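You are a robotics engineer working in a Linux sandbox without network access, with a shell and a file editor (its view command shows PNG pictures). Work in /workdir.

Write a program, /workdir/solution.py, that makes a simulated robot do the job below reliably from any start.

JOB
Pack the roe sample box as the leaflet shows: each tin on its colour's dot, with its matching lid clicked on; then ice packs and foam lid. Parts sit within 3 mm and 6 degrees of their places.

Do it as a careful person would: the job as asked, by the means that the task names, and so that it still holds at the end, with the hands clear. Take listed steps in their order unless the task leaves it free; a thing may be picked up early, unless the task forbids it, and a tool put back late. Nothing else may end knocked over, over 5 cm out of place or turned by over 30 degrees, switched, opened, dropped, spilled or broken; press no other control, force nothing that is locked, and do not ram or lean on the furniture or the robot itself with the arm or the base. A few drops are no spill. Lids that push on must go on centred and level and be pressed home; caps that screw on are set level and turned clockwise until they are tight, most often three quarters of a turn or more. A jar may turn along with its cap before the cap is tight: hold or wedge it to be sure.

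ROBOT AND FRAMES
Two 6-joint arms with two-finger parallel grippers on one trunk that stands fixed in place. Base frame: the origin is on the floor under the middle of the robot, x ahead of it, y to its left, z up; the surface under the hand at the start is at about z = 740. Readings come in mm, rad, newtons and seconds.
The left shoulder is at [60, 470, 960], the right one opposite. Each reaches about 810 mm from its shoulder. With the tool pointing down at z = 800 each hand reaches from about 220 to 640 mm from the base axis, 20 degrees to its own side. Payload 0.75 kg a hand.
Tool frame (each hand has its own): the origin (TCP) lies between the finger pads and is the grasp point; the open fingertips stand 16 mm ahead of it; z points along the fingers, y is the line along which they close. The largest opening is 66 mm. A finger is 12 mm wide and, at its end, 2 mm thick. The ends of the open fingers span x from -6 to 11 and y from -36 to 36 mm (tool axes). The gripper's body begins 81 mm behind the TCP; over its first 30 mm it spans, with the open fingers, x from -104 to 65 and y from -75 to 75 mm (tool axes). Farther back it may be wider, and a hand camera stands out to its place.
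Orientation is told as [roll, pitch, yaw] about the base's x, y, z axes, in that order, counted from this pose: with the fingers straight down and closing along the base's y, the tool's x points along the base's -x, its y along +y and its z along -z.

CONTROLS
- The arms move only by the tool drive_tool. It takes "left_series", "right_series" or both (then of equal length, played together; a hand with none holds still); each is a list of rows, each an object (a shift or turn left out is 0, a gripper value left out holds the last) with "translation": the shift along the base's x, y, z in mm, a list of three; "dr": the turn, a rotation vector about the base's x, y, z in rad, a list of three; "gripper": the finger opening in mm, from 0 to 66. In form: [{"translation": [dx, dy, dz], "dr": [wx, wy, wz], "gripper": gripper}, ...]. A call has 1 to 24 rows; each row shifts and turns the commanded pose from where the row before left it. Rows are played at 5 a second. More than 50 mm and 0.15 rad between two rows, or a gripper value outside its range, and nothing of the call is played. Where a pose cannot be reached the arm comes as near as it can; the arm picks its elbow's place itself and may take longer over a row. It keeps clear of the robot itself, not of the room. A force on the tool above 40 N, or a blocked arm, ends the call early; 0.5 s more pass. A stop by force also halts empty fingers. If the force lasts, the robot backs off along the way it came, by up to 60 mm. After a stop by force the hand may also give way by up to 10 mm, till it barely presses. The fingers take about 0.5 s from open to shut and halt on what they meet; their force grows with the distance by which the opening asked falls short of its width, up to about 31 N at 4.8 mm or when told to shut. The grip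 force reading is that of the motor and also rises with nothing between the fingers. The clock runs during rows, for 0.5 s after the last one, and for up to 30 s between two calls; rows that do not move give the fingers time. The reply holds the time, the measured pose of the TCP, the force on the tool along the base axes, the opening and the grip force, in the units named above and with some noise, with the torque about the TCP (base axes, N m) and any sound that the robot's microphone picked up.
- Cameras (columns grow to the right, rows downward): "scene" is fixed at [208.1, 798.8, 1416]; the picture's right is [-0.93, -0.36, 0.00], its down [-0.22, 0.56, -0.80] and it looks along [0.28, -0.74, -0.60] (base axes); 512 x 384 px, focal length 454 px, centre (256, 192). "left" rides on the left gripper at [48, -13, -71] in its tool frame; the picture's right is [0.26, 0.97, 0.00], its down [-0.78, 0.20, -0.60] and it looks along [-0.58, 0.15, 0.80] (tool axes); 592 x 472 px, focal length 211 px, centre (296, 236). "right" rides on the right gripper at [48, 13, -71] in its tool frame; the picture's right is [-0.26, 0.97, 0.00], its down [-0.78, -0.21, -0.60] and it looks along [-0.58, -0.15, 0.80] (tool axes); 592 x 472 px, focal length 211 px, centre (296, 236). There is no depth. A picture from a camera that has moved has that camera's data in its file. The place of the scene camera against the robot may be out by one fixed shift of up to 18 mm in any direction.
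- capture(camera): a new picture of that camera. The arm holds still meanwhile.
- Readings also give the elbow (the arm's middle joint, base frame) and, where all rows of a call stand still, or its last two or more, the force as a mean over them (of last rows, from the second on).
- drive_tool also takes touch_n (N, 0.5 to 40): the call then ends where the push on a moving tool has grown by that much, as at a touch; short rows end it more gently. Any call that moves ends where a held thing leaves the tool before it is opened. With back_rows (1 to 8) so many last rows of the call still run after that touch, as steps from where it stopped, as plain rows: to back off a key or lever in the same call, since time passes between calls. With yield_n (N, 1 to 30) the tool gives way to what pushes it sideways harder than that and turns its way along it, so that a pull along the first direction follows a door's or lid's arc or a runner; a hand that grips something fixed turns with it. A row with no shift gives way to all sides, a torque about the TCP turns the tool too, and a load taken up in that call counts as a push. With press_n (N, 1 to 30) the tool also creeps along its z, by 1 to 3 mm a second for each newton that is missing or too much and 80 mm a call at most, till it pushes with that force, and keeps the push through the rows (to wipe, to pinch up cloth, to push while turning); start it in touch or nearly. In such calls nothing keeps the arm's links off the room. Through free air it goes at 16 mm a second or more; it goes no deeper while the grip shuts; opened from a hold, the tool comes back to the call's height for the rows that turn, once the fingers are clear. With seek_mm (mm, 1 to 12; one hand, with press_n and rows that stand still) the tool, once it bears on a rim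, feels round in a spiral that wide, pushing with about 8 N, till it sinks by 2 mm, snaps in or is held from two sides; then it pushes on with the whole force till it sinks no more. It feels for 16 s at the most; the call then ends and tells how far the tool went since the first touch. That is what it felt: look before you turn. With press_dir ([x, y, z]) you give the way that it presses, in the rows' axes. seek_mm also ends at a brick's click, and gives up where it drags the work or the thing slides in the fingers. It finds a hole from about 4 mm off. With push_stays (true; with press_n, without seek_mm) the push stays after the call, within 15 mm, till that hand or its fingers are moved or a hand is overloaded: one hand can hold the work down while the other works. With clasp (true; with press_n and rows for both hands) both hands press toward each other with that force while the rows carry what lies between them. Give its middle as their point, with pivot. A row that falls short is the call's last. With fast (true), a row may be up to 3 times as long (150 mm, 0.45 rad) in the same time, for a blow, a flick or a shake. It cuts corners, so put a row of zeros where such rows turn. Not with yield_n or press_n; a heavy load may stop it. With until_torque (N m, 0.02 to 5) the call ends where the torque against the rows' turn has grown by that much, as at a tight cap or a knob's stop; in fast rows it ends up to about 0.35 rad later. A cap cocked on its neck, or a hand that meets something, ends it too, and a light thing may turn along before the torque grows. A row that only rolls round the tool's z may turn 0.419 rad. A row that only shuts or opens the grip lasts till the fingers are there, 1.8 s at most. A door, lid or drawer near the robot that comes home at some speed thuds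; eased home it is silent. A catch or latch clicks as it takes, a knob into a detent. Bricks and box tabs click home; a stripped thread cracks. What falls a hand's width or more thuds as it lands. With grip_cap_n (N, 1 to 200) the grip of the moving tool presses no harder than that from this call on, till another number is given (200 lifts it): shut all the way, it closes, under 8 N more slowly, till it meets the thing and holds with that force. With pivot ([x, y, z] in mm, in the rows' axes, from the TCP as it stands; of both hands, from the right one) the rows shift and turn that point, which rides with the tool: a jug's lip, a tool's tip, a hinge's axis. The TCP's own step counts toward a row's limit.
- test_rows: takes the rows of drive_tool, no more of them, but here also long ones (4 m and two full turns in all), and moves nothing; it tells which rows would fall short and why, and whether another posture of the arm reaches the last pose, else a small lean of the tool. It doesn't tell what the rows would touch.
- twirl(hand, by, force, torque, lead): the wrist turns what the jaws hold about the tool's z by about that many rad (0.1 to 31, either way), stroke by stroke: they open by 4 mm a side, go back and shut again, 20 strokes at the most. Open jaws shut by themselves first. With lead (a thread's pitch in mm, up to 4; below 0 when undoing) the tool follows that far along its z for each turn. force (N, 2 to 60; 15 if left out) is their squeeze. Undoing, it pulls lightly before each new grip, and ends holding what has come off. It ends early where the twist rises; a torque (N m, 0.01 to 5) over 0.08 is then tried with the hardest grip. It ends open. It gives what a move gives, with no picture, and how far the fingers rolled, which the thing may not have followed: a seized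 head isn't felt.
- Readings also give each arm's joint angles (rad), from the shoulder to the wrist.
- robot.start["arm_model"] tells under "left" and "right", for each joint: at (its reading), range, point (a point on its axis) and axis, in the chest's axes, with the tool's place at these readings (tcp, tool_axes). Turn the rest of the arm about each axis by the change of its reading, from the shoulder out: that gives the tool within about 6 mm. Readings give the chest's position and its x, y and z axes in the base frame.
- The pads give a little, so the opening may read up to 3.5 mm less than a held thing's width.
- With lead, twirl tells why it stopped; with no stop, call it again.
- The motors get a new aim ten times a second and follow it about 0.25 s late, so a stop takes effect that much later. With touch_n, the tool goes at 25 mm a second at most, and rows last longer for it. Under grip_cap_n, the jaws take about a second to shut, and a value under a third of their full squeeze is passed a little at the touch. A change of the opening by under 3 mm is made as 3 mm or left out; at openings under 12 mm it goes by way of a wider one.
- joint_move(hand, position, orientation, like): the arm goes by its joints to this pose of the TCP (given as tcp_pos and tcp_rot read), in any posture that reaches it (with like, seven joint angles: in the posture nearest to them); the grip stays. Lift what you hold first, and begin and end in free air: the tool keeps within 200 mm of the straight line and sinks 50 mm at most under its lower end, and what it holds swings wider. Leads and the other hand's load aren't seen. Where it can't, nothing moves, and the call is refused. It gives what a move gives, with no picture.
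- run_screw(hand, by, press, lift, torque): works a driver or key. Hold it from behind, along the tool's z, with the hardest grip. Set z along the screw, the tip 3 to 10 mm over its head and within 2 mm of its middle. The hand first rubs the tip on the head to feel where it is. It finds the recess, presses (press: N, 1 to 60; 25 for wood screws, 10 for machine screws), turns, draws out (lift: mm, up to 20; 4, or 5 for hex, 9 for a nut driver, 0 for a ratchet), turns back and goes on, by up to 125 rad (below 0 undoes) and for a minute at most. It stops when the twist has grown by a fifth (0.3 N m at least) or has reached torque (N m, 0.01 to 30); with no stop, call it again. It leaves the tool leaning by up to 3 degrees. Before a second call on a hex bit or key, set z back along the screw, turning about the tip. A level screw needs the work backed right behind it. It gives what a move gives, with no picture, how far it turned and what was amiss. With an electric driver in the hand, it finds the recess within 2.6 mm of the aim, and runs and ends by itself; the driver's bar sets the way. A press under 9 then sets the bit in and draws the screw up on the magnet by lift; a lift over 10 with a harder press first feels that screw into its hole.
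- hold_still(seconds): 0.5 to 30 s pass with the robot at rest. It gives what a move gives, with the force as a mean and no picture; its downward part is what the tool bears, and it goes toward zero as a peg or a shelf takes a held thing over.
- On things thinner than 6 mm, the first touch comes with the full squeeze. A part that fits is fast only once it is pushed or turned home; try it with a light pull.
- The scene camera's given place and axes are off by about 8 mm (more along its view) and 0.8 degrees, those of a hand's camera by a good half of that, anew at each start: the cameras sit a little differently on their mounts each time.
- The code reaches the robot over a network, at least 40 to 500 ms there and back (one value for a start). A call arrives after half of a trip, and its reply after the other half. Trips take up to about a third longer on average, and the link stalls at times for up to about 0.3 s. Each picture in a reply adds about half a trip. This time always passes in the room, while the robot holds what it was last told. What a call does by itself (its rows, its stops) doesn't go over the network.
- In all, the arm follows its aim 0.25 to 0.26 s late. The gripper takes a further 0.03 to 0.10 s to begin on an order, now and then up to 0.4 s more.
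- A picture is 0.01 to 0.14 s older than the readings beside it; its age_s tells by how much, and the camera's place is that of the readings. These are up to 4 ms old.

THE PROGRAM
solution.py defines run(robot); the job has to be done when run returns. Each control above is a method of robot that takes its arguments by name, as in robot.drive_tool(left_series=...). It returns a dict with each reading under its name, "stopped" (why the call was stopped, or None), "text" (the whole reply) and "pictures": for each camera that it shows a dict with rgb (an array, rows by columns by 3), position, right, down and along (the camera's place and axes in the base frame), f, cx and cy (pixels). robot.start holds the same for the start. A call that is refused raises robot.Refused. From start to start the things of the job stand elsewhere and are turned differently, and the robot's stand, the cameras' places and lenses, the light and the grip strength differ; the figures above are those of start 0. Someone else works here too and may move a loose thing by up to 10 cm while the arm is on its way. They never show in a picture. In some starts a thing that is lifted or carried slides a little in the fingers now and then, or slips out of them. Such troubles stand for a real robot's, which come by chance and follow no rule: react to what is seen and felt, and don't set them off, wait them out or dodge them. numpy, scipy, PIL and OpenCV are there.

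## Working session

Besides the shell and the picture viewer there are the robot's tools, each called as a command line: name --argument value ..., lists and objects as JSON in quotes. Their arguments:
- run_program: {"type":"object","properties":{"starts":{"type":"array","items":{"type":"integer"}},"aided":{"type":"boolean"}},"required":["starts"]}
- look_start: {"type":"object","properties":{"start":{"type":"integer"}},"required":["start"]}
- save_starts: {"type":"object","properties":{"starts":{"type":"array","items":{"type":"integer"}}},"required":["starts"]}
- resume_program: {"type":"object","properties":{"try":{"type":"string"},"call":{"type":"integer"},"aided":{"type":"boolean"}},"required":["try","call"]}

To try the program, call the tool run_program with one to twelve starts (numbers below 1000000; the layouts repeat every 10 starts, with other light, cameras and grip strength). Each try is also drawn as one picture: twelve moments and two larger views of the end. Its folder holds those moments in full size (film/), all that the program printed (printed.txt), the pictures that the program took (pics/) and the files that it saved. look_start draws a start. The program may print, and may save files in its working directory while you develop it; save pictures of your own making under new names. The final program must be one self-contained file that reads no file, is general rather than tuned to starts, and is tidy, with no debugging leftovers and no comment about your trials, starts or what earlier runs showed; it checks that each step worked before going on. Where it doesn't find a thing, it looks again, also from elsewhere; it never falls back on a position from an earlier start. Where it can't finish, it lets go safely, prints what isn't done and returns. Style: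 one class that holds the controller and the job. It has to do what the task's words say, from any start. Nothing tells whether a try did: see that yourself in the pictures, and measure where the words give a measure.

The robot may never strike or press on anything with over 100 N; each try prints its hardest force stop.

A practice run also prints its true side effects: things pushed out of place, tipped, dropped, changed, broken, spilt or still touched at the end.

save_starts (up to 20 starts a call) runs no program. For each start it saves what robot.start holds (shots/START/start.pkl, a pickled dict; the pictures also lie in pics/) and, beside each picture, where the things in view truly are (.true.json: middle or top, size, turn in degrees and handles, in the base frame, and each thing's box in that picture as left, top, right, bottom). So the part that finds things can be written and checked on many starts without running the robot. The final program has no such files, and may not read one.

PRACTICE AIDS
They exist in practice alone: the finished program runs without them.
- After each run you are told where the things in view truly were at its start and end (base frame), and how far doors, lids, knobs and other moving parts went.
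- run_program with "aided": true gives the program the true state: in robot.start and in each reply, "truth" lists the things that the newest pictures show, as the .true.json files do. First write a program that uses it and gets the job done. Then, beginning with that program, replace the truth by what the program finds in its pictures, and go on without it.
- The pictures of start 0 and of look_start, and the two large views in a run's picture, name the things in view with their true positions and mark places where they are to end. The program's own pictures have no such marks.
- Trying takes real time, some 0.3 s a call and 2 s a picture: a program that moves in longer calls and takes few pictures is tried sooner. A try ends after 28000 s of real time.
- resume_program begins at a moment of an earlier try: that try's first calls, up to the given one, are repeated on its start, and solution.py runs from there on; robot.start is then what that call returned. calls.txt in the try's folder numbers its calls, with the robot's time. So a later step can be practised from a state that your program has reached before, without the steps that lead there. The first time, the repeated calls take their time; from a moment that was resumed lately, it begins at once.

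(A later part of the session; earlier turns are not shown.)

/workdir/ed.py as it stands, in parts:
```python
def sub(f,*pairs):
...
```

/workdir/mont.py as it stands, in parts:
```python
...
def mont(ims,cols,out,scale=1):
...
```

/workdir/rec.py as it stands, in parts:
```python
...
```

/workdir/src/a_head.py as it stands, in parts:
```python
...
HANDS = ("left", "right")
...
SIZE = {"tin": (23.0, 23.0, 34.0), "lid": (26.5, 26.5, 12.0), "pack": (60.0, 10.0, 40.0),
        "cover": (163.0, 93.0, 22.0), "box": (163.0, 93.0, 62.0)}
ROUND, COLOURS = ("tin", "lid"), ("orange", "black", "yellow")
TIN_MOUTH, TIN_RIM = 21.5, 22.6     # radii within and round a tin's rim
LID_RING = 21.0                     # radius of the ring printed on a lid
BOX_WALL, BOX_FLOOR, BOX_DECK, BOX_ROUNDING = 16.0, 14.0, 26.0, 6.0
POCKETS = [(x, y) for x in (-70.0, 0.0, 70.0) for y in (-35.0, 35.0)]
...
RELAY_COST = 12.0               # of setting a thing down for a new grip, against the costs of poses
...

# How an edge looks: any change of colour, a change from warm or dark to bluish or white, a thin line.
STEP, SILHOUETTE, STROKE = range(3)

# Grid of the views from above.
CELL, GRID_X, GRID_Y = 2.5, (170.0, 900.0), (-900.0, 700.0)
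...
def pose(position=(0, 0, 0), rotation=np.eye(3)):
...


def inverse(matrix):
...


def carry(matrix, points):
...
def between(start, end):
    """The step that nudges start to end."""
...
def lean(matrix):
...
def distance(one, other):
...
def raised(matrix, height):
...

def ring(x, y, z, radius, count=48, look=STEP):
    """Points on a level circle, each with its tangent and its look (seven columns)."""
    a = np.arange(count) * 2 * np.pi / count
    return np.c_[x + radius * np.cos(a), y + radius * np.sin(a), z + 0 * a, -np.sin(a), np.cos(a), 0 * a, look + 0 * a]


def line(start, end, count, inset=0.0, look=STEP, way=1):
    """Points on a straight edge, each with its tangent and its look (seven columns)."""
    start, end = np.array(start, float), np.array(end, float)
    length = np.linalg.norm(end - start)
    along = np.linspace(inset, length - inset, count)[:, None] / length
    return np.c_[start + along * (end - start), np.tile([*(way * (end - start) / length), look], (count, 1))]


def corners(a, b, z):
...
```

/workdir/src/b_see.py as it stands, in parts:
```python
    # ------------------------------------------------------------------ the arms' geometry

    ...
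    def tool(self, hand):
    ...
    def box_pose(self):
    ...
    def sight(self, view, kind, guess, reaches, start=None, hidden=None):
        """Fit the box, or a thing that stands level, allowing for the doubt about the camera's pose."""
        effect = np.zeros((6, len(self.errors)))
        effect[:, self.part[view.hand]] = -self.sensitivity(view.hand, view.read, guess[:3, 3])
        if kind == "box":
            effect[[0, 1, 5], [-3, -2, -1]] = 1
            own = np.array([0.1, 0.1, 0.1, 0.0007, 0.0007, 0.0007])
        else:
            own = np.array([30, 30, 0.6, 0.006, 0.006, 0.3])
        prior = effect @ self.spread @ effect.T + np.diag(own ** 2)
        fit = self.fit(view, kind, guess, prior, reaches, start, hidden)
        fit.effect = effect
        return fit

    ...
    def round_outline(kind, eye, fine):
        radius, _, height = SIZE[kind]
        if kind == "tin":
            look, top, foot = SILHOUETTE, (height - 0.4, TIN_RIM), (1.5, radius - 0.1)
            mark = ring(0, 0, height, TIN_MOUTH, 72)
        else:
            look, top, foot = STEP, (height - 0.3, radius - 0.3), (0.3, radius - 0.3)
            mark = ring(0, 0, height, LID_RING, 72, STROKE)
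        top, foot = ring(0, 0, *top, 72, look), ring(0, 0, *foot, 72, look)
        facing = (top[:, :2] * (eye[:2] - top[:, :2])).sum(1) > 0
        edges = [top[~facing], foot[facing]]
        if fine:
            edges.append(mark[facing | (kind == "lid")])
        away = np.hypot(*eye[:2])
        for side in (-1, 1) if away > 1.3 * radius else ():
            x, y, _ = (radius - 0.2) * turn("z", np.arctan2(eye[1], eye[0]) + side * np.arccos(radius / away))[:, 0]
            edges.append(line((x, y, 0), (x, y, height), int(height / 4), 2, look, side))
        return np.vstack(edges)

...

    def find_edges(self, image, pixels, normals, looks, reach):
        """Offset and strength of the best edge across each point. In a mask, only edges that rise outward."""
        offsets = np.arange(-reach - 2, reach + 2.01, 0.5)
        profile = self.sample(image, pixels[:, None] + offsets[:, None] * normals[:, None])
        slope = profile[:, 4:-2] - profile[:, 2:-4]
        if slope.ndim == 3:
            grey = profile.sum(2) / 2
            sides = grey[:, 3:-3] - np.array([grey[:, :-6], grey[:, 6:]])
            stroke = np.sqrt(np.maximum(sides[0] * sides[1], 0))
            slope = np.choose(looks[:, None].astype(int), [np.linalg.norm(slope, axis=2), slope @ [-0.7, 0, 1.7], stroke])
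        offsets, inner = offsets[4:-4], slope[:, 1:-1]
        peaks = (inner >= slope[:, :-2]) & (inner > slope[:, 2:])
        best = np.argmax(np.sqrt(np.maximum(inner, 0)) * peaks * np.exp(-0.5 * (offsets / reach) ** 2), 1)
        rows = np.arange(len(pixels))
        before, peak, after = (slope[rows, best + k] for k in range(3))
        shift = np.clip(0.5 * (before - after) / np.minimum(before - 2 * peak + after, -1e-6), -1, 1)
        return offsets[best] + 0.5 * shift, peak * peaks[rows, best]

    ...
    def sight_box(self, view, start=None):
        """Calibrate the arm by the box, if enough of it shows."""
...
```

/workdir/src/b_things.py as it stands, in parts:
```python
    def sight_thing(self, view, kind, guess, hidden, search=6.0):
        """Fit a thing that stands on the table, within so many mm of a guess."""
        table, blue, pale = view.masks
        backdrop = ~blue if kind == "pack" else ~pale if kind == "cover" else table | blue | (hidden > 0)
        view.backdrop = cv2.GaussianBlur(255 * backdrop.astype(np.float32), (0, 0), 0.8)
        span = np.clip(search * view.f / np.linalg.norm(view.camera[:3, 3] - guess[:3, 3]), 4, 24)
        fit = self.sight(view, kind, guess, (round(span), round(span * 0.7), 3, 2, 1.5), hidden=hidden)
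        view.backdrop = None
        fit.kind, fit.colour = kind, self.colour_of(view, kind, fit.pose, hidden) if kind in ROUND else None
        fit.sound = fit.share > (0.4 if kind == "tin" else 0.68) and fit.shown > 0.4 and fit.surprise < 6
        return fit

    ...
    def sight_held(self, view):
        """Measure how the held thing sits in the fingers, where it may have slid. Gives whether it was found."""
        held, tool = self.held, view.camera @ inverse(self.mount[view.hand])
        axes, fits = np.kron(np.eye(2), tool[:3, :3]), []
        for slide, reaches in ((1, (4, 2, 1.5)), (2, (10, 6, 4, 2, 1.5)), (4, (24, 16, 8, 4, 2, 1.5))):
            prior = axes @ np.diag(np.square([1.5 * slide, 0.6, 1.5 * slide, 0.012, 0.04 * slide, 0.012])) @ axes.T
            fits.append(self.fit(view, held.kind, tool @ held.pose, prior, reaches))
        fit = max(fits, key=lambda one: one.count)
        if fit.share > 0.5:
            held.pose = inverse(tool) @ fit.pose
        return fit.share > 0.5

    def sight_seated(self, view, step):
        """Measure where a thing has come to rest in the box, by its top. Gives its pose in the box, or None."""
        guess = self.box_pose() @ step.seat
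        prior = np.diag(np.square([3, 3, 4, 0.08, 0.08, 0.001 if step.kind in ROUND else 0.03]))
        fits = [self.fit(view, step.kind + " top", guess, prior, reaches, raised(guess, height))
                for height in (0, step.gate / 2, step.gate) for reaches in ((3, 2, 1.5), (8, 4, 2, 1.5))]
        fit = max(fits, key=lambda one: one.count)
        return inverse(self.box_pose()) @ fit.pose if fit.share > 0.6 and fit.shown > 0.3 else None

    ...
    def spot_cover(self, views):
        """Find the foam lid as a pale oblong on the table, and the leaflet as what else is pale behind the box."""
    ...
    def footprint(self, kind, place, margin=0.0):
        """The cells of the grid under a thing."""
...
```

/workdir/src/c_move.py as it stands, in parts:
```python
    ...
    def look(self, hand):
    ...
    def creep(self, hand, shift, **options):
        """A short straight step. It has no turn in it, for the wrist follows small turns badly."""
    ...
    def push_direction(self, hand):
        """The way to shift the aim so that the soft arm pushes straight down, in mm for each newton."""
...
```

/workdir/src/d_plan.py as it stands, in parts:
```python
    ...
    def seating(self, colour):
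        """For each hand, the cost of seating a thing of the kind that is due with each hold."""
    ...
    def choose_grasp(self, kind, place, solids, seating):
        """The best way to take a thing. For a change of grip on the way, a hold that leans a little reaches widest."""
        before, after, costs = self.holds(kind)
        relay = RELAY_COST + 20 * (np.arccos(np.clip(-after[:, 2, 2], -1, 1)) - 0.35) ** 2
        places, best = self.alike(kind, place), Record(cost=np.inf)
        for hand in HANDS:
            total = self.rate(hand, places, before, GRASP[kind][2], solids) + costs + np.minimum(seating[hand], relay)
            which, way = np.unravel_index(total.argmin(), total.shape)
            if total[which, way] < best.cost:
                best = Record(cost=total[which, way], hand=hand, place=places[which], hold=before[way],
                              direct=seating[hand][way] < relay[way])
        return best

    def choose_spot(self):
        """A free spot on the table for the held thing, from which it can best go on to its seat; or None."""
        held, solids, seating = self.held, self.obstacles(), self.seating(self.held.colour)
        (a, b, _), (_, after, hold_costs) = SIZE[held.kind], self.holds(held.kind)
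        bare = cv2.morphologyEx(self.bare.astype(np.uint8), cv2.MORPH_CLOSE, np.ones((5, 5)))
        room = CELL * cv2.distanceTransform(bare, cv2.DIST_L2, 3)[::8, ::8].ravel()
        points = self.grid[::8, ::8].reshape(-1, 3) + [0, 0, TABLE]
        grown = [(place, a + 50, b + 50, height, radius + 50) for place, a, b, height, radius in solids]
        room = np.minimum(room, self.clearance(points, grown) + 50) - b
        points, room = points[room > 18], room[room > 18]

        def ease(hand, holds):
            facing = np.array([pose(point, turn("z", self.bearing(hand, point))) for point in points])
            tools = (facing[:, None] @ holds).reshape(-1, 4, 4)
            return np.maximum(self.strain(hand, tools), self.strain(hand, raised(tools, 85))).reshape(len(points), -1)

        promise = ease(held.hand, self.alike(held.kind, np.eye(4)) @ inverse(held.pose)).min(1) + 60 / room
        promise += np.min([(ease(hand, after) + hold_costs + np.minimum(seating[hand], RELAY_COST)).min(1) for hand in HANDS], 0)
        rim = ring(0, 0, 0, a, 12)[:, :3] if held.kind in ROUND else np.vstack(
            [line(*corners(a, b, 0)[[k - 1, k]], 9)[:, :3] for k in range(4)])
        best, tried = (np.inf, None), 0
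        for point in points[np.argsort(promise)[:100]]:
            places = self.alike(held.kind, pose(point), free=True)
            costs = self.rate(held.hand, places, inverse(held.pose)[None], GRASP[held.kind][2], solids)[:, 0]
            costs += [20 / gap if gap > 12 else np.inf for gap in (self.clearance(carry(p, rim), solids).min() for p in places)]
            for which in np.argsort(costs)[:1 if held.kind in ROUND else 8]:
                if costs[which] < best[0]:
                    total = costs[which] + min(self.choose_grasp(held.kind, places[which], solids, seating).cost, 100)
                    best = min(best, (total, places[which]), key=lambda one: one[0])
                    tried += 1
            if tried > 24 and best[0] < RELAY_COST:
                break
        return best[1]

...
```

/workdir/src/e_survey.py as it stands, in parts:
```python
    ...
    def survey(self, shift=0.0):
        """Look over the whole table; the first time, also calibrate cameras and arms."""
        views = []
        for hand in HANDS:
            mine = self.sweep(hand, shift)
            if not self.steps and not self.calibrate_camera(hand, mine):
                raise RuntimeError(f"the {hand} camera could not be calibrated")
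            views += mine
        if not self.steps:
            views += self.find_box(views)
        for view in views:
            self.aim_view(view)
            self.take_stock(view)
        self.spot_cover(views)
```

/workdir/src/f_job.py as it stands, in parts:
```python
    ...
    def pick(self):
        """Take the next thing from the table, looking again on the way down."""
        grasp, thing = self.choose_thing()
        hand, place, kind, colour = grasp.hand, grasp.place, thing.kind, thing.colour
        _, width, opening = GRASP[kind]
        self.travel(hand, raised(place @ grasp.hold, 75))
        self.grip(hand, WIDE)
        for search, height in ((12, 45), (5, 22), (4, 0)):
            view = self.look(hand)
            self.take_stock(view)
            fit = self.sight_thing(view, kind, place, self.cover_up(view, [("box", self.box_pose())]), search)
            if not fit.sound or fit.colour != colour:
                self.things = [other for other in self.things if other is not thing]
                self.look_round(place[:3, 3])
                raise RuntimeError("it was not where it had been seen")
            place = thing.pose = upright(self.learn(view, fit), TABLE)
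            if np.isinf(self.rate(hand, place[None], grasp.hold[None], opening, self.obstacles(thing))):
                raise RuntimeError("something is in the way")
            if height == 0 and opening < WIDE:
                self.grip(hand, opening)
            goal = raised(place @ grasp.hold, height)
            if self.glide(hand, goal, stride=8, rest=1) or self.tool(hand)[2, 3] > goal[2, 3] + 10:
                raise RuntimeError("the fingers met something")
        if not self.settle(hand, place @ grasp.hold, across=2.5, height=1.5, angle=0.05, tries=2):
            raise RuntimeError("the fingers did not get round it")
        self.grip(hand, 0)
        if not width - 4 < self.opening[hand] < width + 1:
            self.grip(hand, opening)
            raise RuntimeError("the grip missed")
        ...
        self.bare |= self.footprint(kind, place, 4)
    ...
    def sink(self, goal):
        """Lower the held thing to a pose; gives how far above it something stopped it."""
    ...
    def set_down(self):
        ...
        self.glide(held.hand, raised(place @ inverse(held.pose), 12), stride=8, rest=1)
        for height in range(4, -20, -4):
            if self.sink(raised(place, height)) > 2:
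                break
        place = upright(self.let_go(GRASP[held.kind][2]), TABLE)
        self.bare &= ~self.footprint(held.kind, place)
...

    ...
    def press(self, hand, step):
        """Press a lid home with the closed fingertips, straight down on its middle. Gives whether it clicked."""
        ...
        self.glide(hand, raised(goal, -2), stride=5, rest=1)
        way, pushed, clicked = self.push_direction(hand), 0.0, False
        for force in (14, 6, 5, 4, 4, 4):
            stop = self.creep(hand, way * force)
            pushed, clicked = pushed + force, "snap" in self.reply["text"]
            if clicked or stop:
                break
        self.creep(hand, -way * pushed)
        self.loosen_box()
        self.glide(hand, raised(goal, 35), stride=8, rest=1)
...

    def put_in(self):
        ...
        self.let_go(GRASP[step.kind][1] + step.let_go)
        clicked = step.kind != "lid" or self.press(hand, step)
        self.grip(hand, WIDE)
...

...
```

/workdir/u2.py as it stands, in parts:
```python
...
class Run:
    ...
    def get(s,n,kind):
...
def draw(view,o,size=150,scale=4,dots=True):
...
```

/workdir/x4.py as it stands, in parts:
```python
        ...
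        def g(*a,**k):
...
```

View /workdir/v/a.png

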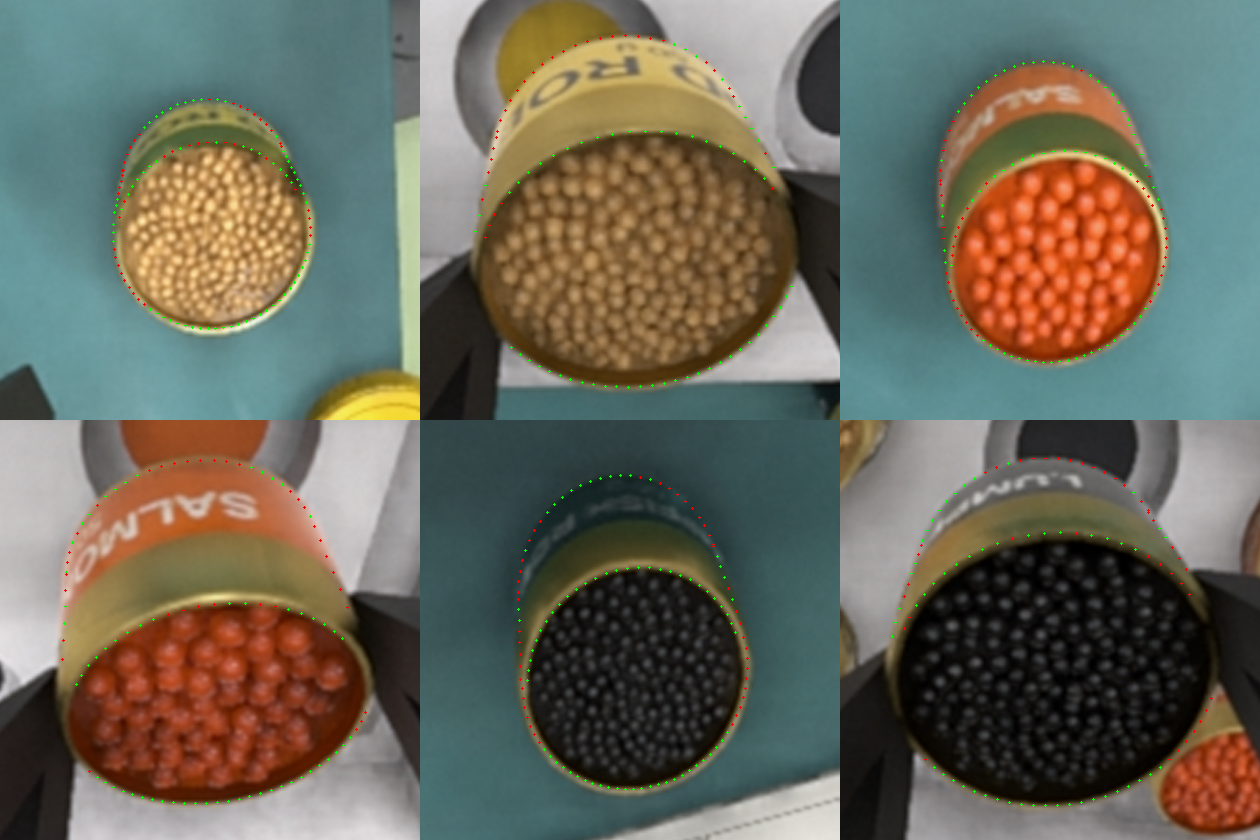

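```bash
cd /workdir && python3 - <<'EOF'
from ed import *
sub('a_head.py',('''TIN_MOUTH, TIN_RIM = 21.5, 22.6     # radii within and round a tin's rim
LID_RING = 21.0                     # radius of the ring printed on a lid
''','''MARK = {"tin": 21.5, "lid": 21.0}   # radius of the sharpest ring on top: a tin's mouth, a lid's print
'''),('''# How an edge looks: any change of colour, a change from warm or dark to bluish or white, a thin line.
STEP, SILHOUETTE, STROKE = range(3)

''',''),('count=48, look=STEP)','count=48, thin=False)'),('each with its tangent and its look (seven columns)."""\n    a =','each with its tangent and whether it is a thin line or an edge (seven columns)."""\n    a ='),('look + 0 * a]','thin + 0 * a]'),
('inset=0.0, look=STEP, way=1)','inset=0.0, way=1)'),('"""Points on a straight edge, each with its tangent and its look (seven columns)."""','"""Points on a straight edge, in the same form."""'),('/ length), look]','/ length), 0]'))
between('b_see.py','        if kind == "tin":\n            look','        away = np.hypot','''        top, foot = ring(0, 0, height, radius - 0.3, 72), ring(0, 0, 1.5 if kind == "tin" else 0.3, radius - 0.2, 72)
        facing = (top[:, :2] * (eye[:2] - top[:, :2])).sum(1) > 0
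        edges = [foot[facing]]
        if fine:
            edges.append(ring(0, 0, height, MARK[kind], 72, thin=kind == "lid"))
        if kind == "lid" or not fine:
            edges.append(top[~facing])
''')
sub('b_see.py',('int(height / 4), 2, look, side)','int(height / 4), 2, side)'),('normals, looks, reach)','normals, thin, reach)'),
('np.choose(looks[:, None].astype(int), [np.linalg.norm(slope, axis=2), slope @ [-0.7, 0, 1.7], stroke])','np.where(thin[:, None], stroke, np.linalg.norm(slope, axis=2))'),
('own = np.array([30, 30, 0.6, 0.006, 0.006, 0.3])','own = np.array([30, 30, 1.5 if kind == "tin" else 0.6, 0.006, 0.006, 0.3])'))
sub('b_things.py',('(0.4 if kind == "tin" else 0.68)','(0.5 if kind == "tin" else 0.62)'))
between('b_things.py','        axes, fits = np.kron','    def sight_seated','''        axes, best = np.kron(np.eye(2), tool[:3, :3]), Record(share=0.0, count=0)
        for slide, reaches in ((1, (4, 2, 1.5)), (2, (10, 6, 4, 2, 1.5)), (4, (24, 16, 8, 4, 2, 1.5))):
            prior = axes @ np.diag(np.square([1.5 * slide, 0.6, 1.5 * slide, 0.012, 0.04 * slide, 0.012])) @ axes.T
            fit = self.fit(view, held.kind, tool @ held.pose, prior, reaches)
            if fit.count > 1.2 * best.count:
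                best = fit
        if best.share > 0.5:
            held.pose = inverse(tool) @ best.pose
        return best.share > 0.5

''')
sub('d_plan.py',('points, room = points[room > 18], room[room > 18]','''free = (room > 18) & self.surely_table[::8, ::8].ravel()
        points, room = points[free], room[free]'''),
('''                    total = costs[which] + min(self.choose_grasp(held.kind, places[which], solids, seating).cost, 100)
                    best = min(best, (total, places[which]), key=lambda one: one[0])
''','''                    grasp = self.choose_grasp(held.kind, places[which], solids, seating)
                    onward = grasp.cost if grasp.direct or grasp.hand != held.hand else min(grasp.cost + RELAY_COST, 100)
                    best = min(best, (costs[which] + onward, places[which]), key=lambda one: one[0])
'''),('Record(cost=np.inf)','Record(cost=np.inf, hand=None, direct=False)'),
('''        promise += np.min([(ease(hand, after) + hold_costs + np.minimum(seating[hand], RELAY_COST)).min(1) for hand in HANDS], 0)
''','''        onward = {hand: hold_costs + np.minimum(seating[hand], RELAY_COST * (1 + (hand == held.hand))) for hand in HANDS}
        promise += np.min([(ease(hand, after) + onward[hand]).min(1) for hand in HANDS], 0)
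'''),('if tried > 24 and best[0] < RELAY_COST:','if tried > 24 and best[0] < RELAY_COST or tried > 100:'))
sub('e_survey.py',('''        self.spot_cover(views)
''','''        self.spot_cover(views)
        if not self.steps:
            points = np.vstack([thing.pose[:3, 3] for thing in self.things] + [carry(self.box_pose(), corners(*SIZE["box"]))])
            cells = (points[:, 1::-1] - self.grid[0, 0, 1::-1]) / CELL
            self.surely_table = cv2.fillConvexPoly(self.bare * np.uint8(0), cv2.convexHull(cells.astype(np.int32)), 1) > 0
'''))
sub('f_job.py',('''        for height in range(4, -20, -4):
            if self.sink(raised(place, height)) > 2:
                break
''','''        if not any(self.sink(raised(place, height)) > 3 for height in (4, -1, -5, -9, -13)):
            self.bare &= ~self.footprint(held.kind, place, 40)
            raise RuntimeError("the table was not felt")
'''),('for height in (4, -1, -5, -9, -13)','for height in (-1, -5, -9, -13)') if 0 else ('stride=8, rest=1)\n        if not any','stride=8, rest=1)\n        if not any'))
between('f_job.py','        way, pushed, clicked','        self.creep(hand, -way','''        way, pushed, clicked = self.push_direction(hand), 0.0, False
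        for force in (12, 18, 23, 27, 30, 33, 36):
            more = np.clip(force - self.reply[hand + "_wrist_force"][2], 0, 8)
            stop = self.creep(hand, way * more)
            pushed, clicked = 0.0 if stop else pushed + more, "snap" in self.reply["text"]
            if clicked or stop:
                break
''')
between('f_job.py','        clicked = step.kind','    # ---------','''        view = self.look(hand)
        step.found = step.seat
        self.sight_box(view)
        found = self.sight_seated(view, step)
        if step.kind == "lid":
            if found is None or distance(found, step.seat) > 3 or lean(found) > 0.1:
                raise LookupError("not seated")
            if not self.press(hand, step):
                raise LookupError("no click")

''')
EOF
export OMP_NUM_THREADS=1; python3 u4.py 011_start4 011_start8 | sed 's/np.float64//g'|cut -c1-200; python3 build.py dev.py x4.py
```

```text
('lid', 'hand', 'b') 4 share 0.70 min 0.50 depth 2.6+-5.6 lat 1.3 lean 2.8 ((0.3), 0):0.05/0.81 ((2.0), 0):-0.13/0.38 ((12.0), 0):-0.25/0.41 ((12.0), 1):-0.04/0.81
('lid', 'table', 'b') 3 share 0.96 min 0.89 depth nan+-nan lat nan lean 0.1 ((0.3), 0):-0.04/1.00 ((2.0), 0):-0.05/1.00 ((12.0), 0):-0.08/0.88 ((12.0), 1):0.03/1.00
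('lid top', 'seat', 'b') 1 share 0.11 min 0.11 depth 6.4+-0.0 lat 19.9 lean 3.6 ((0.3), 0):-0.01/0.32 ((2.0), 0):nan/0.00 ((12.0), 0):0.34/0.06 ((12.0), 1):-0.06/0.10
('tin', 'hand', 'b') 21 share 0.80 min 0.48 depth 0.5+-1.7 lat 0.5 lean 0.6 ((1.5), 0):0.01/0.81 ((2.0), 0):0.08/0.71 ((34.0), 0):0.00/0.86
('tin', 'hand', 'o') 16 share 0.83 min 0.71 depth -0.8+-0.8 lat 0.6 lean 0.7 ((1.5), 0):-0.00/0.89 ((2.0), 0):0.08/0.53 ((34.0), 0):-0.00/0.87
('tin', 'hand', 'y') 12 share 0.83 min 0.74 depth -1.0+-0.4 lat 0.5 lean 0.4 ((1.5), 0):-0.01/0.89 ((2.0), 0):0.05/0.50 ((34.0), 0):0.01/0.87
('tin', 'table', 'b') 25 share 0.83 min 0.46 depth nan+-nan lat nan lean 0.4 ((1.5), 0):0.05/0.70 ((2.0), 0):-0.20/0.46 ((34.0), 0):-0.03/0.96
('tin', 'table', 'o') 16 share 0.79 min 0.62 depth nan+-nan lat nan lean 0.4 ((1.5), 0):0.08/0.69 ((2.0), 0):0.47/0.16 ((34.0), 0):-0.02/0.92
('tin', 'table', 'y') 21 share 0.80 min 0.66 depth nan+-nan lat nan lean 0.2 ((1.5), 0):0.04/0.80 ((2.0), 0):0.13/0.38 ((34.0), 0):0.01/0.85
('tin top', 'seat', 'b') 4 share 0.94 min 0.92 depth 1.2+-0.3 lat 0.4 lean 0.3 ((34.0), 0):-0.00/0.99
('tin top', 'seat', 'o') 4 share 0.89 min 0.87 depth -0.3+-0.3 lat 0.4 lean 0.5 ((34.0), 0):-0.00/0.91
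('tin top', 'seat', 'y') 3 share 0.84 min 0.76 depth -1.3+-1.5 lat 0.5 lean 1.3 ((34.0), 0):-0.00/0.88
```

run_program --starts '[4,8,7]' --aided true

```text
start 4: the program ran to its end; ended at 1089 s after 596 calls; force stops 0; side effects: none; picture: runs/012_start4/film.png
truly, at the start (base frame, mm): orange roe tin middle [379.0, 84.0, 757.0], turned -77.0 degrees; orange roe tin middle [514.0, -76.0, 757.0], turned -81.0 degrees; black roe tin middle [590.0, 115.0, 757.0], turned -47.0 degrees; black roe tin middle [647.0, -255.0, 757.0], turned -20.0 degrees; yellow roe tin middle [281.0, 15.0, 757.0], turned 66.0 degrees; yellow roe tin middle [512.0, 206.0, 757.0], turned -132.0 degrees; small ice pack middle [337.0, -241.0, 760.0], turned -93.0 degrees; small ice pack middle [324.0, -401.0, 760.0], turned 39.0 degrees; foam box lid middle [386.0, -681.0, 762.0], turned -80.0 degrees; orange tin lid middle [360.0, 231.0, 746.0], turned 153.0 degrees; orange tin lid middle [276.0, -226.0, 746.0], turned -164.0 degrees; black tin lid middle [575.0, 18.0, 746.0], turned 25.0 degrees; black tin lid middle [291.0, -112.0, 746.0], turned 61.0 degrees; yellow tin lid middle [243.0, 112.0, 746.0], turned -52.0 degrees; yellow tin lid middle [383.0, -19.0, 746.0], turned 120.0 degrees; foam sample box middle [495.0, -300.0, 771.0], turned -90.0 degrees
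truly, at the end (base frame, mm): orange roe tin middle [530.0, -230.0, 771.0], turned -110.0 degrees; orange roe tin middle [460.0, -230.0, 771.0], turned -126.0 degrees; black roe tin middle [460.0, -301.0, 771.0], turned -110.0 degrees; black roe tin middle [647.0, -255.0, 757.0], turned -20.0 degrees; yellow roe tin middle [530.0, -370.0, 771.0], turned -6.0 degrees; yellow roe tin middle [460.0, -371.0, 771.0], turned 137.0 degrees; small ice pack middle [337.0, -241.0, 760.0], turned -93.0 degrees; small ice pack middle [324.0, -401.0, 760.0], turned 39.0 degrees; foam box lid middle [386.0, -681.0, 762.0], turned -80.0 degrees; orange tin lid middle [360.0, 231.0, 746.0], turned 153.0 degrees; orange tin lid middle [276.0, -226.0, 746.0], turned -164.0 degrees; black tin lid middle [575.0, 18.0, 746.0], turned 25.0 degrees; black tin lid middle [291.0, -112.0, 746.0], turned 61.0 degrees; yellow tin lid middle [243.0, 112.0, 746.0], turned -52.0 degrees; yellow tin lid middle [383.0, -19.0, 746.0], turned 120.0 degrees; foam sample box middle [494.0, -300.0, 771.0], turned -90.0 degrees
596 done 5

start 8: the program ran to its end; ended at 702 s after 503 calls; force stops 0; side effects: none; picture: runs/012_start8/film.png
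truly, at the start (base frame, mm): orange roe tin middle [649.0, 222.0, 757.0], turned 165.0 degrees; orange roe tin middle [421.0, 380.0, 757.0], turned -79.0 degrees; black roe tin middle [771.0, 311.0, 757.0], turned 139.0 degrees; black roe tin middle [516.0, 198.0, 757.0], turned -163.0 degrees; yellow roe tin middle [676.0, 299.0, 757.0], turned 73.0 degrees; yellow roe tin middle [373.0, 301.0, 757.0], turned -89.0 degrees; small ice pack middle [274.0, -95.0, 760.0], turned 88.0 degrees; small ice pack middle [367.0, -79.0, 760.0], turned 93.0 degrees; foam box lid middle [526.0, -467.0, 762.0], turned -84.0 degrees; orange tin lid middle [343.0, 142.0, 746.0], turned 123.0 degrees; orange tin lid middle [511.0, 116.0, 746.0], turned -59.0 degrees; black tin lid middle [295.0, 397.0, 746.0], turned 80.0 degrees; black tin lid middle [291.0, 31.0, 746.0], turned 47.0 degrees; yellow tin lid middle [294.0, 226.0, 746.0], turned -83.0 degrees; yellow tin lid middle [560.0, 276.0, 746.0], turned 179.0 degrees; foam sample box middle [495.0, -100.0, 771.0], turned -90.0 degrees
truly, at the end (base frame, mm): orange roe tin middle [532.0, -29.0, 771.0], turned 135.0 degrees; orange roe tin middle [462.0, -29.0, 771.0], turned -138.0 degrees; black roe tin middle [771.0, 311.0, 757.0], turned 139.0 degrees; black roe tin middle [532.0, -99.0, 771.0], turned -180.0 degrees; yellow roe tin middle [463.0, -169.0, 771.0], turned 12.0 degrees; yellow roe tin middle [532.0, -169.0, 771.0], turned 176.0 degrees; small ice pack middle [274.0, -95.0, 760.0], turned 88.0 degrees; small ice pack middle [367.0, -79.0, 760.0], turned 93.0 degrees; foam box lid middle [526.0, -467.0, 762.0], turned -84.0 degrees; orange tin lid middle [511.0, 116.0, 746.0], turned -59.0 degrees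; black tin lid middle [295.0, 397.0, 746.0], turned 80.0 degrees; black tin lid middle [291.0, 31.0, 746.0], turned 47.0 degrees
503 done 5

start 7: the program ran to its end; ended at 781 s after 497 calls; force stops 0; side effects: none; picture: runs/012_start7/film.png
truly, at the start (base frame, mm): orange roe tin middle [537.0, 337.0, 757.0], turned -99.0 degrees; orange roe tin middle [578.0, 252.0, 757.0], turned 177.0 degrees; black roe tin middle [504.0, 166.0, 757.0], turned -141.0 degrees; black roe tin middle [678.0, 144.0, 757.0], turned -114.0 degrees; yellow roe tin middle [638.0, 327.0, 757.0], turned -164.0 degrees; yellow roe tin middle [424.0, 468.0, 757.0], turned -125.0 degrees; small ice pack middle [319.0, 120.0, 760.0], turned 176.0 degrees; small ice pack middle [320.0, -68.0, 760.0], turned 79.0 degrees; foam box lid middle [449.0, -442.0, 762.0], turned 123.0 degrees; orange tin lid middle [375.0, 260.0, 746.0], turned 103.0 degrees; orange tin lid middle [425.0, 181.0, 746.0], turned -9.0 degrees; black tin lid middle [457.0, 338.0, 746.0], turned -83.0 degrees; black tin lid middle [287.0, 196.0, 746.0], turned -51.0 degrees; yellow tin lid middle [303.0, 374.0, 746.0], turned -180.0 degrees; yellow tin lid middle [575.0, 423.0, 746.0], turned 135.0 degrees; foam sample box middle [495.0, -50.0, 771.0], turned -90.0 degrees
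truly, at the end (base frame, mm): orange roe tin middle [530.0, 19.0, 771.0], turned -157.0 degrees; orange roe tin middle [461.0, 19.0, 771.0], turned 177.0 degrees; black roe tin middle [504.0, 166.0, 757.0], turned -141.0 degrees; black roe tin middle [678.0, 144.0, 757.0], turned -114.0 degrees; yellow roe tin middle [638.0, 327.0, 757.0], turned -164.0 degrees; yellow roe tin middle [424.0, 468.0, 757.0], turned -125.0 degrees; small ice pack middle [319.0, 120.0, 760.0], turned 176.0 degrees; small ice pack middle [320.0, -68.0, 760.0], turned 79.0 degrees; foam box lid middle [449.0, -442.0, 762.0], turned 123.0 degrees; orange tin lid middle [375.0, 260.0, 746.0], turned 103.0 degrees; orange tin lid middle [425.0, 181.0, 746.0], turned -9.0 degrees; black tin lid middle [457.0, 338.0, 746.0], turned -83.0 degrees; black tin lid middle [287.0, 196.0, 746.0], turned -51.0 degrees; yellow tin lid middle [303.0, 374.0, 746.0], turned -180.0 degrees; yellow tin lid middle [575.0, 423.0, 746.0], turned 135.0 degrees
497 done 2
```

```bash
cd /workdir; for s in 4 7 8; do grep recover runs/012_start$s/log.txt | cut -d' ' -f3- | cut -c1-80| sort | uniq -c; done; grep -v -E "pick $|RAISED" runs/012_start7/log.txt | tail -8 | cut -c1-150;  grep -v -E "pick $|RAISED" runs/012_start4/log.txt | tail -8 | cut -c1-150;  grep -v -E "pick $|RAISED" runs/012_start8/log.txt | tail -8 | cut -c1-150
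```

```text
     19 RuntimeError('it was not where it had been seen')
      2 RuntimeError('the fingers did not get round it')
      2 RuntimeError('the fingers met something')
     28 RuntimeError('it was not where it had been seen')
      7 RuntimeError('it did not go in')
      1 RuntimeError('it was not where it had been seen')
      1 RuntimeError('something is in the way')
      3 RuntimeError('the fingers did not get round it')
      7 RuntimeError('the fingers met something')
      2 RuntimeError('the grip missed')
475   learn tin 0.86/71/0.70 sur 0.5 step [-0.   0.2  0.2 -0.1  0.1  0.1]
477 look_round [510.26 157.47 740.  ]
483 recover RuntimeError('it was not where it had been seen')
483   choose_thing tin black [508. 158.] left cost 5.4 tilt 40
486   learn tin 0.84/79/0.79 sur 0.4 step [ 1.8 -0.6  0.1  0.1  0.1 -0.1]
488   learn tin 0.80/64/0.68 sur 0.3 step [-0.  -0.2  0.1 -0.1  0.1  0.4]
490 look_round [510.28 157.53 740.  ]
496 recover RuntimeError('it was not where it had been seen')
513 recover RuntimeError('it was not where it had been seen')
513   choose_thing tin black [ 650. -255.] right cost 2.9 tilt 25
516 look_round [ 650.09 -254.66  740.  ]
522 recover RuntimeError('it was not where it had been seen')
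522 survey (1.0,)
586   choose_thing tin black [ 649. -251.] right cost 3.0 tilt 25
589 look_round [ 648.9 -251.1  740. ]
595 recover RuntimeError('it was not where it had been seen')
491   learn tin 0.87/103/1.00 sur 0.4 step [-0.  -0.1 -0.6 -0.  -0.   0.4]
493   learn tin 0.79/94/1.00 sur 0.4 step [-0.4  0.   0.1 -0.   0.1  0.8]
495   learn tin 0.73/87/1.00 sur 1.0 step [-0.5 -0.2  0.5  0.2 -0.3  0.2]
498   settle False [ 0.5  0.  -1.5  0.  -0.   0.1]
498 recover RuntimeError('the fingers did not get round it')
498   choose_thing tin black [773. 316.] left cost 19.8 tilt 45
501   learn tin 0.85/98/0.97 sur 0.5 step [ 0.8  0.4 -0.8 -0.  -0.   0.6]
502 recover RuntimeError('the fingers met something')
```

```bash
cd /workdir && export OMP_NUM_THREADS=1; grep -v -E "pick $|RAISED|learn" runs/012_start8/log.txt | grep -E "settle|recover|choose_thing|insert|pick held"| cut -c1-110 | awk '{$1=$1};1' | tr '\n' '|' | sed 's/RuntimeError//g;s/choose_thing/\n/g' | cut -c1-330; python3 t8.py 012_start8 484 502 left; cat > u3.py <<'EOF'
from u2 import *
R=Run('012_start4')
ims=[]
for n in (516,589):
    f=[f for f in R.fits if f[0]==n][-1];v,_=R.get(n,f[1]);o=Record(**f[3]);print(o.share,o.shown,o.surprise,o.colour,o.step);ims.append(draw(v,o,110,4))
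mont(ims,4,'v/a.png')
EOF
python3 u3.py
```

```text
77 
 tin orange [651. 227.] left cost 3.7 tilt 35|86 settle True [ 0.2 -0.3 -1.4 0. -0. -0. ]|87 pick held [11.7 0. 32.8] op 44.6|87 insert tin [-70. 35.] left|102 insert True|105 
 tin orange [425. 384.] left cost 4.8 tilt 20|113 settle True [ 1.3 -0.6 1.1 -0.1 -0.2 0.1]|114 pick held [ 8. 0. 37.2] op 44.6|114 insert tin [-70. -35.] left|129 insert True|132 
 tin black [520. 204.] left cost 12.8 tilt 15|141 settle True [-0.1 0.3 -0.4 0.2 -0.1 -0.1]|142 pick held [ 4.6 -0. 36.7] op 44.5|151 
 tin black [433. 158.] right cost 8.4 tilt 45|161 settle True [-0.8 -0. 0.4 -0.1 -0.2 0.4]|162 pick held [15.4 -0. 31.9] op 44.5|162 insert tin [ 0. 35.] right|177 insert True|180 
 tin yellow [377. 304.] left cost 13.2 tilt 15|189 settle True [-0.5 0.8 0.7 -0.2 -0.1 0. ]|190 pick held [ 5. -0. 36.8] op 44.6|199 
 tin yellow [432. 159.] right cost 9.3 tilt 45|211 settle False [ 0.1 -1.2 -3. -0.4 0.4 -0.5]|211 recover ('the fingers did not get round it')|211 
 tin yellow [431. 158.] right cost 9.6 tilt 45|215 recover ('the fingers met something')|215 
 tin yellow [431. 159.] right cost 10.7 tilt 45|219 recover ('the fingers met something')|219 
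 tin yellow [431. 159.] right cost 10.3 tilt 45|222 recover ('something is in the way')|222 
 tin yellow [430. 159.] right cost 9.9 tilt 45|226 recover ('the fingers met something')|226 
 tin yellow [430. 159.] right cost 9.9 tilt 45|230 recover ('the fingers met something')|230 
 tin yellow [430. 159.] right cost 9.8 tilt 45|234 recover ('the fingers met something')|234 
 tin yellow [430. 159.] right cost 9.6 tilt 45|243 settle True [-0.9 0.5 -0.3 -0.2 0.1 -0.1]|244 pick held [15.6 -0. 30.9] op 44.8|244 insert tin [70. 35.] right|259 insert False|260 recover ('it did not go in')|260 insert tin [70. 35.] right|275 insert True|278 
 tin yellow [531. 267.] left cost 13.1 tilt 15|287 settle True [-0.6 0.7 0.7 0.2 -0.1 -0. ]|289 recover ('the grip missed')|289 
 tin yellow [549. 274.] left cost 13.2 tilt 15|297 settle True [-0.5 0.2 -1.3 -0. 0.1 -0.2]|299 recover ('the grip missed')|299 
 tin yellow [548. 274.] left cost 13.2 tilt 15|308 recover ('it was not where it had been seen')|308 
 tin yellow [676. 304.] left cost 13.5 tilt 25|316 settle True [-0.1 0.2 -0. -0.5 0.2 0.2]|317 pick held [ 9.2 -0. 35.5] op 44.6|326 
 tin yellow [434. 157.] left cost 12.8 tilt 15|336 settle True [ 1.8 -1.3 1. -0.2 -0.4 -0. ]|337 pick held [ 8.1 -0. 37.7] op 44.3|345 
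 tin yellow [432. 159.] right cost 12.5 tilt 45|355 settle True [-1.2 -0.7 1.3 -0.2 0.2 0. ]|356 pick held [16.5 0. 33.2] op 44.5|356 insert tin [ 70. -35.] right|372 insert False|373 recover ('it did not go in')|373 insert tin [ 70. -35.] right|388 insert False|389 recover ('it did not go in')|389 insert tin [ 70. -35.] right|4
 tin black [775. 317.] left cost 20.2 tilt 45|484 settle False [-1.6 0.2 -2.1 0.2 0.5 0.2]|484 recover ('the fingers did not get round it')|484 
 tin black [772. 317.] left cost 19.7 tilt 45|488 recover ('the fingers met something')|488 
 tin black [774. 317.] left cost 20.0 tilt 45|498 settle False [ 0.5 0. -1.5 0. -0. 0.1]|498 recover ('the fingers did not get round it')|498 
 tin black [773. 316.] left cost 19.8 tilt 45|502 recover ('the fingers met something')|
484 2 cmd [  3.   2. -19.  -6.  13.   7.] got [ -1.   2.  -8.  10.  14. -10.] xyz [2.9 0.6 5.2] [-0.3  0.   0.1] t676.5 
485 7 cmd [   4. -153.    5.   11.  118.  -13.] got [  2. -98. -33.  18. 136. -21.] xyz [ 3.9  0.6 91.5] [ 3.2 -0.4 65.6] t678.6 
486 2 cmd [0. 0. 0. 0. 0. 0.] got [ 0. -2.  2. -2. -2.  2.] xyz [0. 0. 0.] [ 0.1 -0.2  0.8] t679.6 
488 4 cmd [ -6.  48.  29.   3. -68. -11.] got [ -1.  -1.  42. -10. -79.   6.] xyz [ -3.9  -2.  -37.4] [ 2.  -0.4 -6.5] t681.5 
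489 4 cmd [ -2. -43. -34.  24.  77. -27.] got [ -3. -18.  -3.  11.  60. -14.] xyz [ 0.9 -0.7 34.5] [-5.9 -0.9  5.8] t683.0 
490 2 cmd [0. 0. 0. 0. 0. 0.] got [ -3.   0. -14.  20.  16. -25.] xyz [0. 0. 0.] [ 0.6 -0.8  3.5] t684.1 
492 4 cmd [  7.  66.  -5.  -4. -64.   1.] got [  3.  30.  10.  -4. -71.   7.] xyz [  2.7   4.9 -36.3] [  4.7   2.3 -15.8] t686.1 
494 5 cmd [ -9.  55. -12.  33. -31. -44.] got [ -2.  52.  -2.  14. -36. -31.] xyz [ -1.8  -2.7 -30.4] [ -1.9   1.1 -31.2] t688.2 
496 4 cmd [ -4.  47. -21.  18. -27. -16.] got [ -7.  48. -20.  35. -27. -31.] xyz [  0.5  -1.4 -21. ] [ -0.2  -2.  -22.4] t690.1 
497 2 cmd [  6. -27.  17. -14.  -3.  13.] got [ 2. -1.  1. -7. -3.  6.] xyz [ 1.7  2.7 12.6] [0.3 0.5 0.3] t691.1 
498 2 cmd [ 0. -6.  6. -3.  1.  4.] got [ 0. -0.  0.  0.  0. -0.] xyz [-0.6 -0.   1.6] [0.  0.  0.2] t692.2 
499 7 cmd [   1. -139.    5.   -2.  131.    2.] got [   1. -112.  -19.  -10.  149.   12.] xyz [ 0.5 -0.9 79.7] [-0.2 -1.8 68.5] t694.4 
500 2 cmd [0. 0. 0. 0. 0. 0.] got [ 2. -0. -1. -5.  1.  4.] xyz [0. 0. 0.] [0.2 0.7 0.5] t695.5 
502 4 cmd [ -7.  50.  37.  31. -81. -42.] got [ -2.   1.  54.  30. -90. -32.] xyz [ -3.7  -0.4 -40.6] [  1.3   2.  -11.2] t697.6 
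[-0.2   1.05  0.8  -0.03  0.49 -0.03]Traceback (most recent call last):
  File "/workdir/u3.py", line 5, in <module>
    f=[f for f in R.fits if f[0]==n][-1];v,_=R.get(n,f[1]);o=Record(**f[3]);print(o.share,o.shown,o.surprise,o.colour,o.step);ims.append(draw(v,o,110,4))
                                                                                                             ^^^^^^^^
AttributeError: 'types.SimpleNamespace' object has no attribute 'colour'
```

```bash
cd /workdir && export OMP_NUM_THREADS=1; sed -n '/^278 pick/,/^308 pick/p' runs/012_start8/log.txt | grep learn | cut -c1-100; cat > u3.py <<'EOF'
from u2 import *
R=Run('012_start4');S=Run('012_start8')
ims=[]
for r,n in ((R,516),(R,589),(S,281),(S,285)):
    F=[f for f in r.fits if f[0]==n and 'pixels' in f[3]];f=F[-1];v,_=r.get(n,f[1]);o=Record(**f[3]);print(n,o.share,o.shown,o.surprise,o.step,[(g[1],round(g[3]['share'],2),g[3]['pose'][:2,3].round()) for g in F if distance(g[3]['pose'],o.pose)<45]);ims.append(draw(v,o,110,3))
mont(ims,4,'v/a.png')
EOF
python3 u3.py
```

```text
282   learn tin 0.59/70/1.00 sur 2.4 step [15.   6.2  3.9 -0.1 -0.2 -0.6]
284   learn tin 0.60/70/1.00 sur 0.3 step [ 2.6  1.5  0.1 -0.  -0.1  0. ]
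286   learn tin 0.58/67/1.00 sur 1.9 step [ 0.7 -0.3 -3.1 -0.   0.1  0. ]
292   learn tin 0.51/59/1.00 sur 2.9 step [ 0.6  0.6  4.8 -0.  -0.1 -0.3]
294   learn tin 0.58/67/1.00 sur 0.6 step [-0.2 -0.2  0.9 -0.  -0.1 -0. ]
296   learn tin 0.58/67/1.00 sur 2.3 step [-0.6 -0.  -3.9 -0.   0.   0. ]
516 0.3644067796610169 1.0 0.24319661167014453 [ 1.05  0.18 -0.22  0.   -0.   -0.  ] [('tin', np.float64(0.41), array([ 651., -254.])), ('lid', np.float64(0.39), array([ 660., -255.])), ('tin', np.float64(0.36), array([ 651., -254.]))]
589 0.4444444444444444 1.0 0.564287288078504 [ 1.98 -3.85 -0.03 -0.   -0.   -0.02] [('tin', np.float64(0.43), array([ 651., -255.])), ('lid', np.float64(0.39), array([ 660., -257.])), ('tin', np.float64(0.44), array([ 651., -255.]))]Traceback (most recent call last):
  File "/workdir/u3.py", line 5, in <module>
    F=[f for f in r.fits if f[0]==n and 'pixels' in f[3]];f=F[-1];v,_=r.get(n,f[1]);o=Record(**f[3]);print(n,o.share,o.shown,o.surprise,o.step,[(g[1],round(g[3]['share'],2),g[3]['pose'][:2,3].round()) for g in F if distance(g[3]['pose'],o.pose)<45]);ims.append(draw(v,o,110,3))
                                                            ~^^^^
IndexError: list index out of range
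```

```bash
cd /workdir && export OMP_NUM_THREADS=1; sed -i 's/(S,281),(S,285)/(S,282),(S,286)/' u3.py; python3 u3.py | tail -2 | sed 's/np.float64//g'
```

```text
282 0.5932203389830508 1.0 2.3929066056211576 [14.99  6.18  3.94 -0.   -0.   -0.01] [('tin', (0.58), array([546., 273.])), ('lid', (0.97), array([563., 280.])), ('tin', (0.59), array([546., 273.]))]
286 0.5775862068965517 1.0 1.8973600546288152 [ 0.67 -0.3  -3.15 -0.    0.    0.  ] [('tin', (0.58), array([549., 274.])), ('lid', (1.0), array([563., 280.])), ('tin', (0.58), array([549., 274.]))]
```

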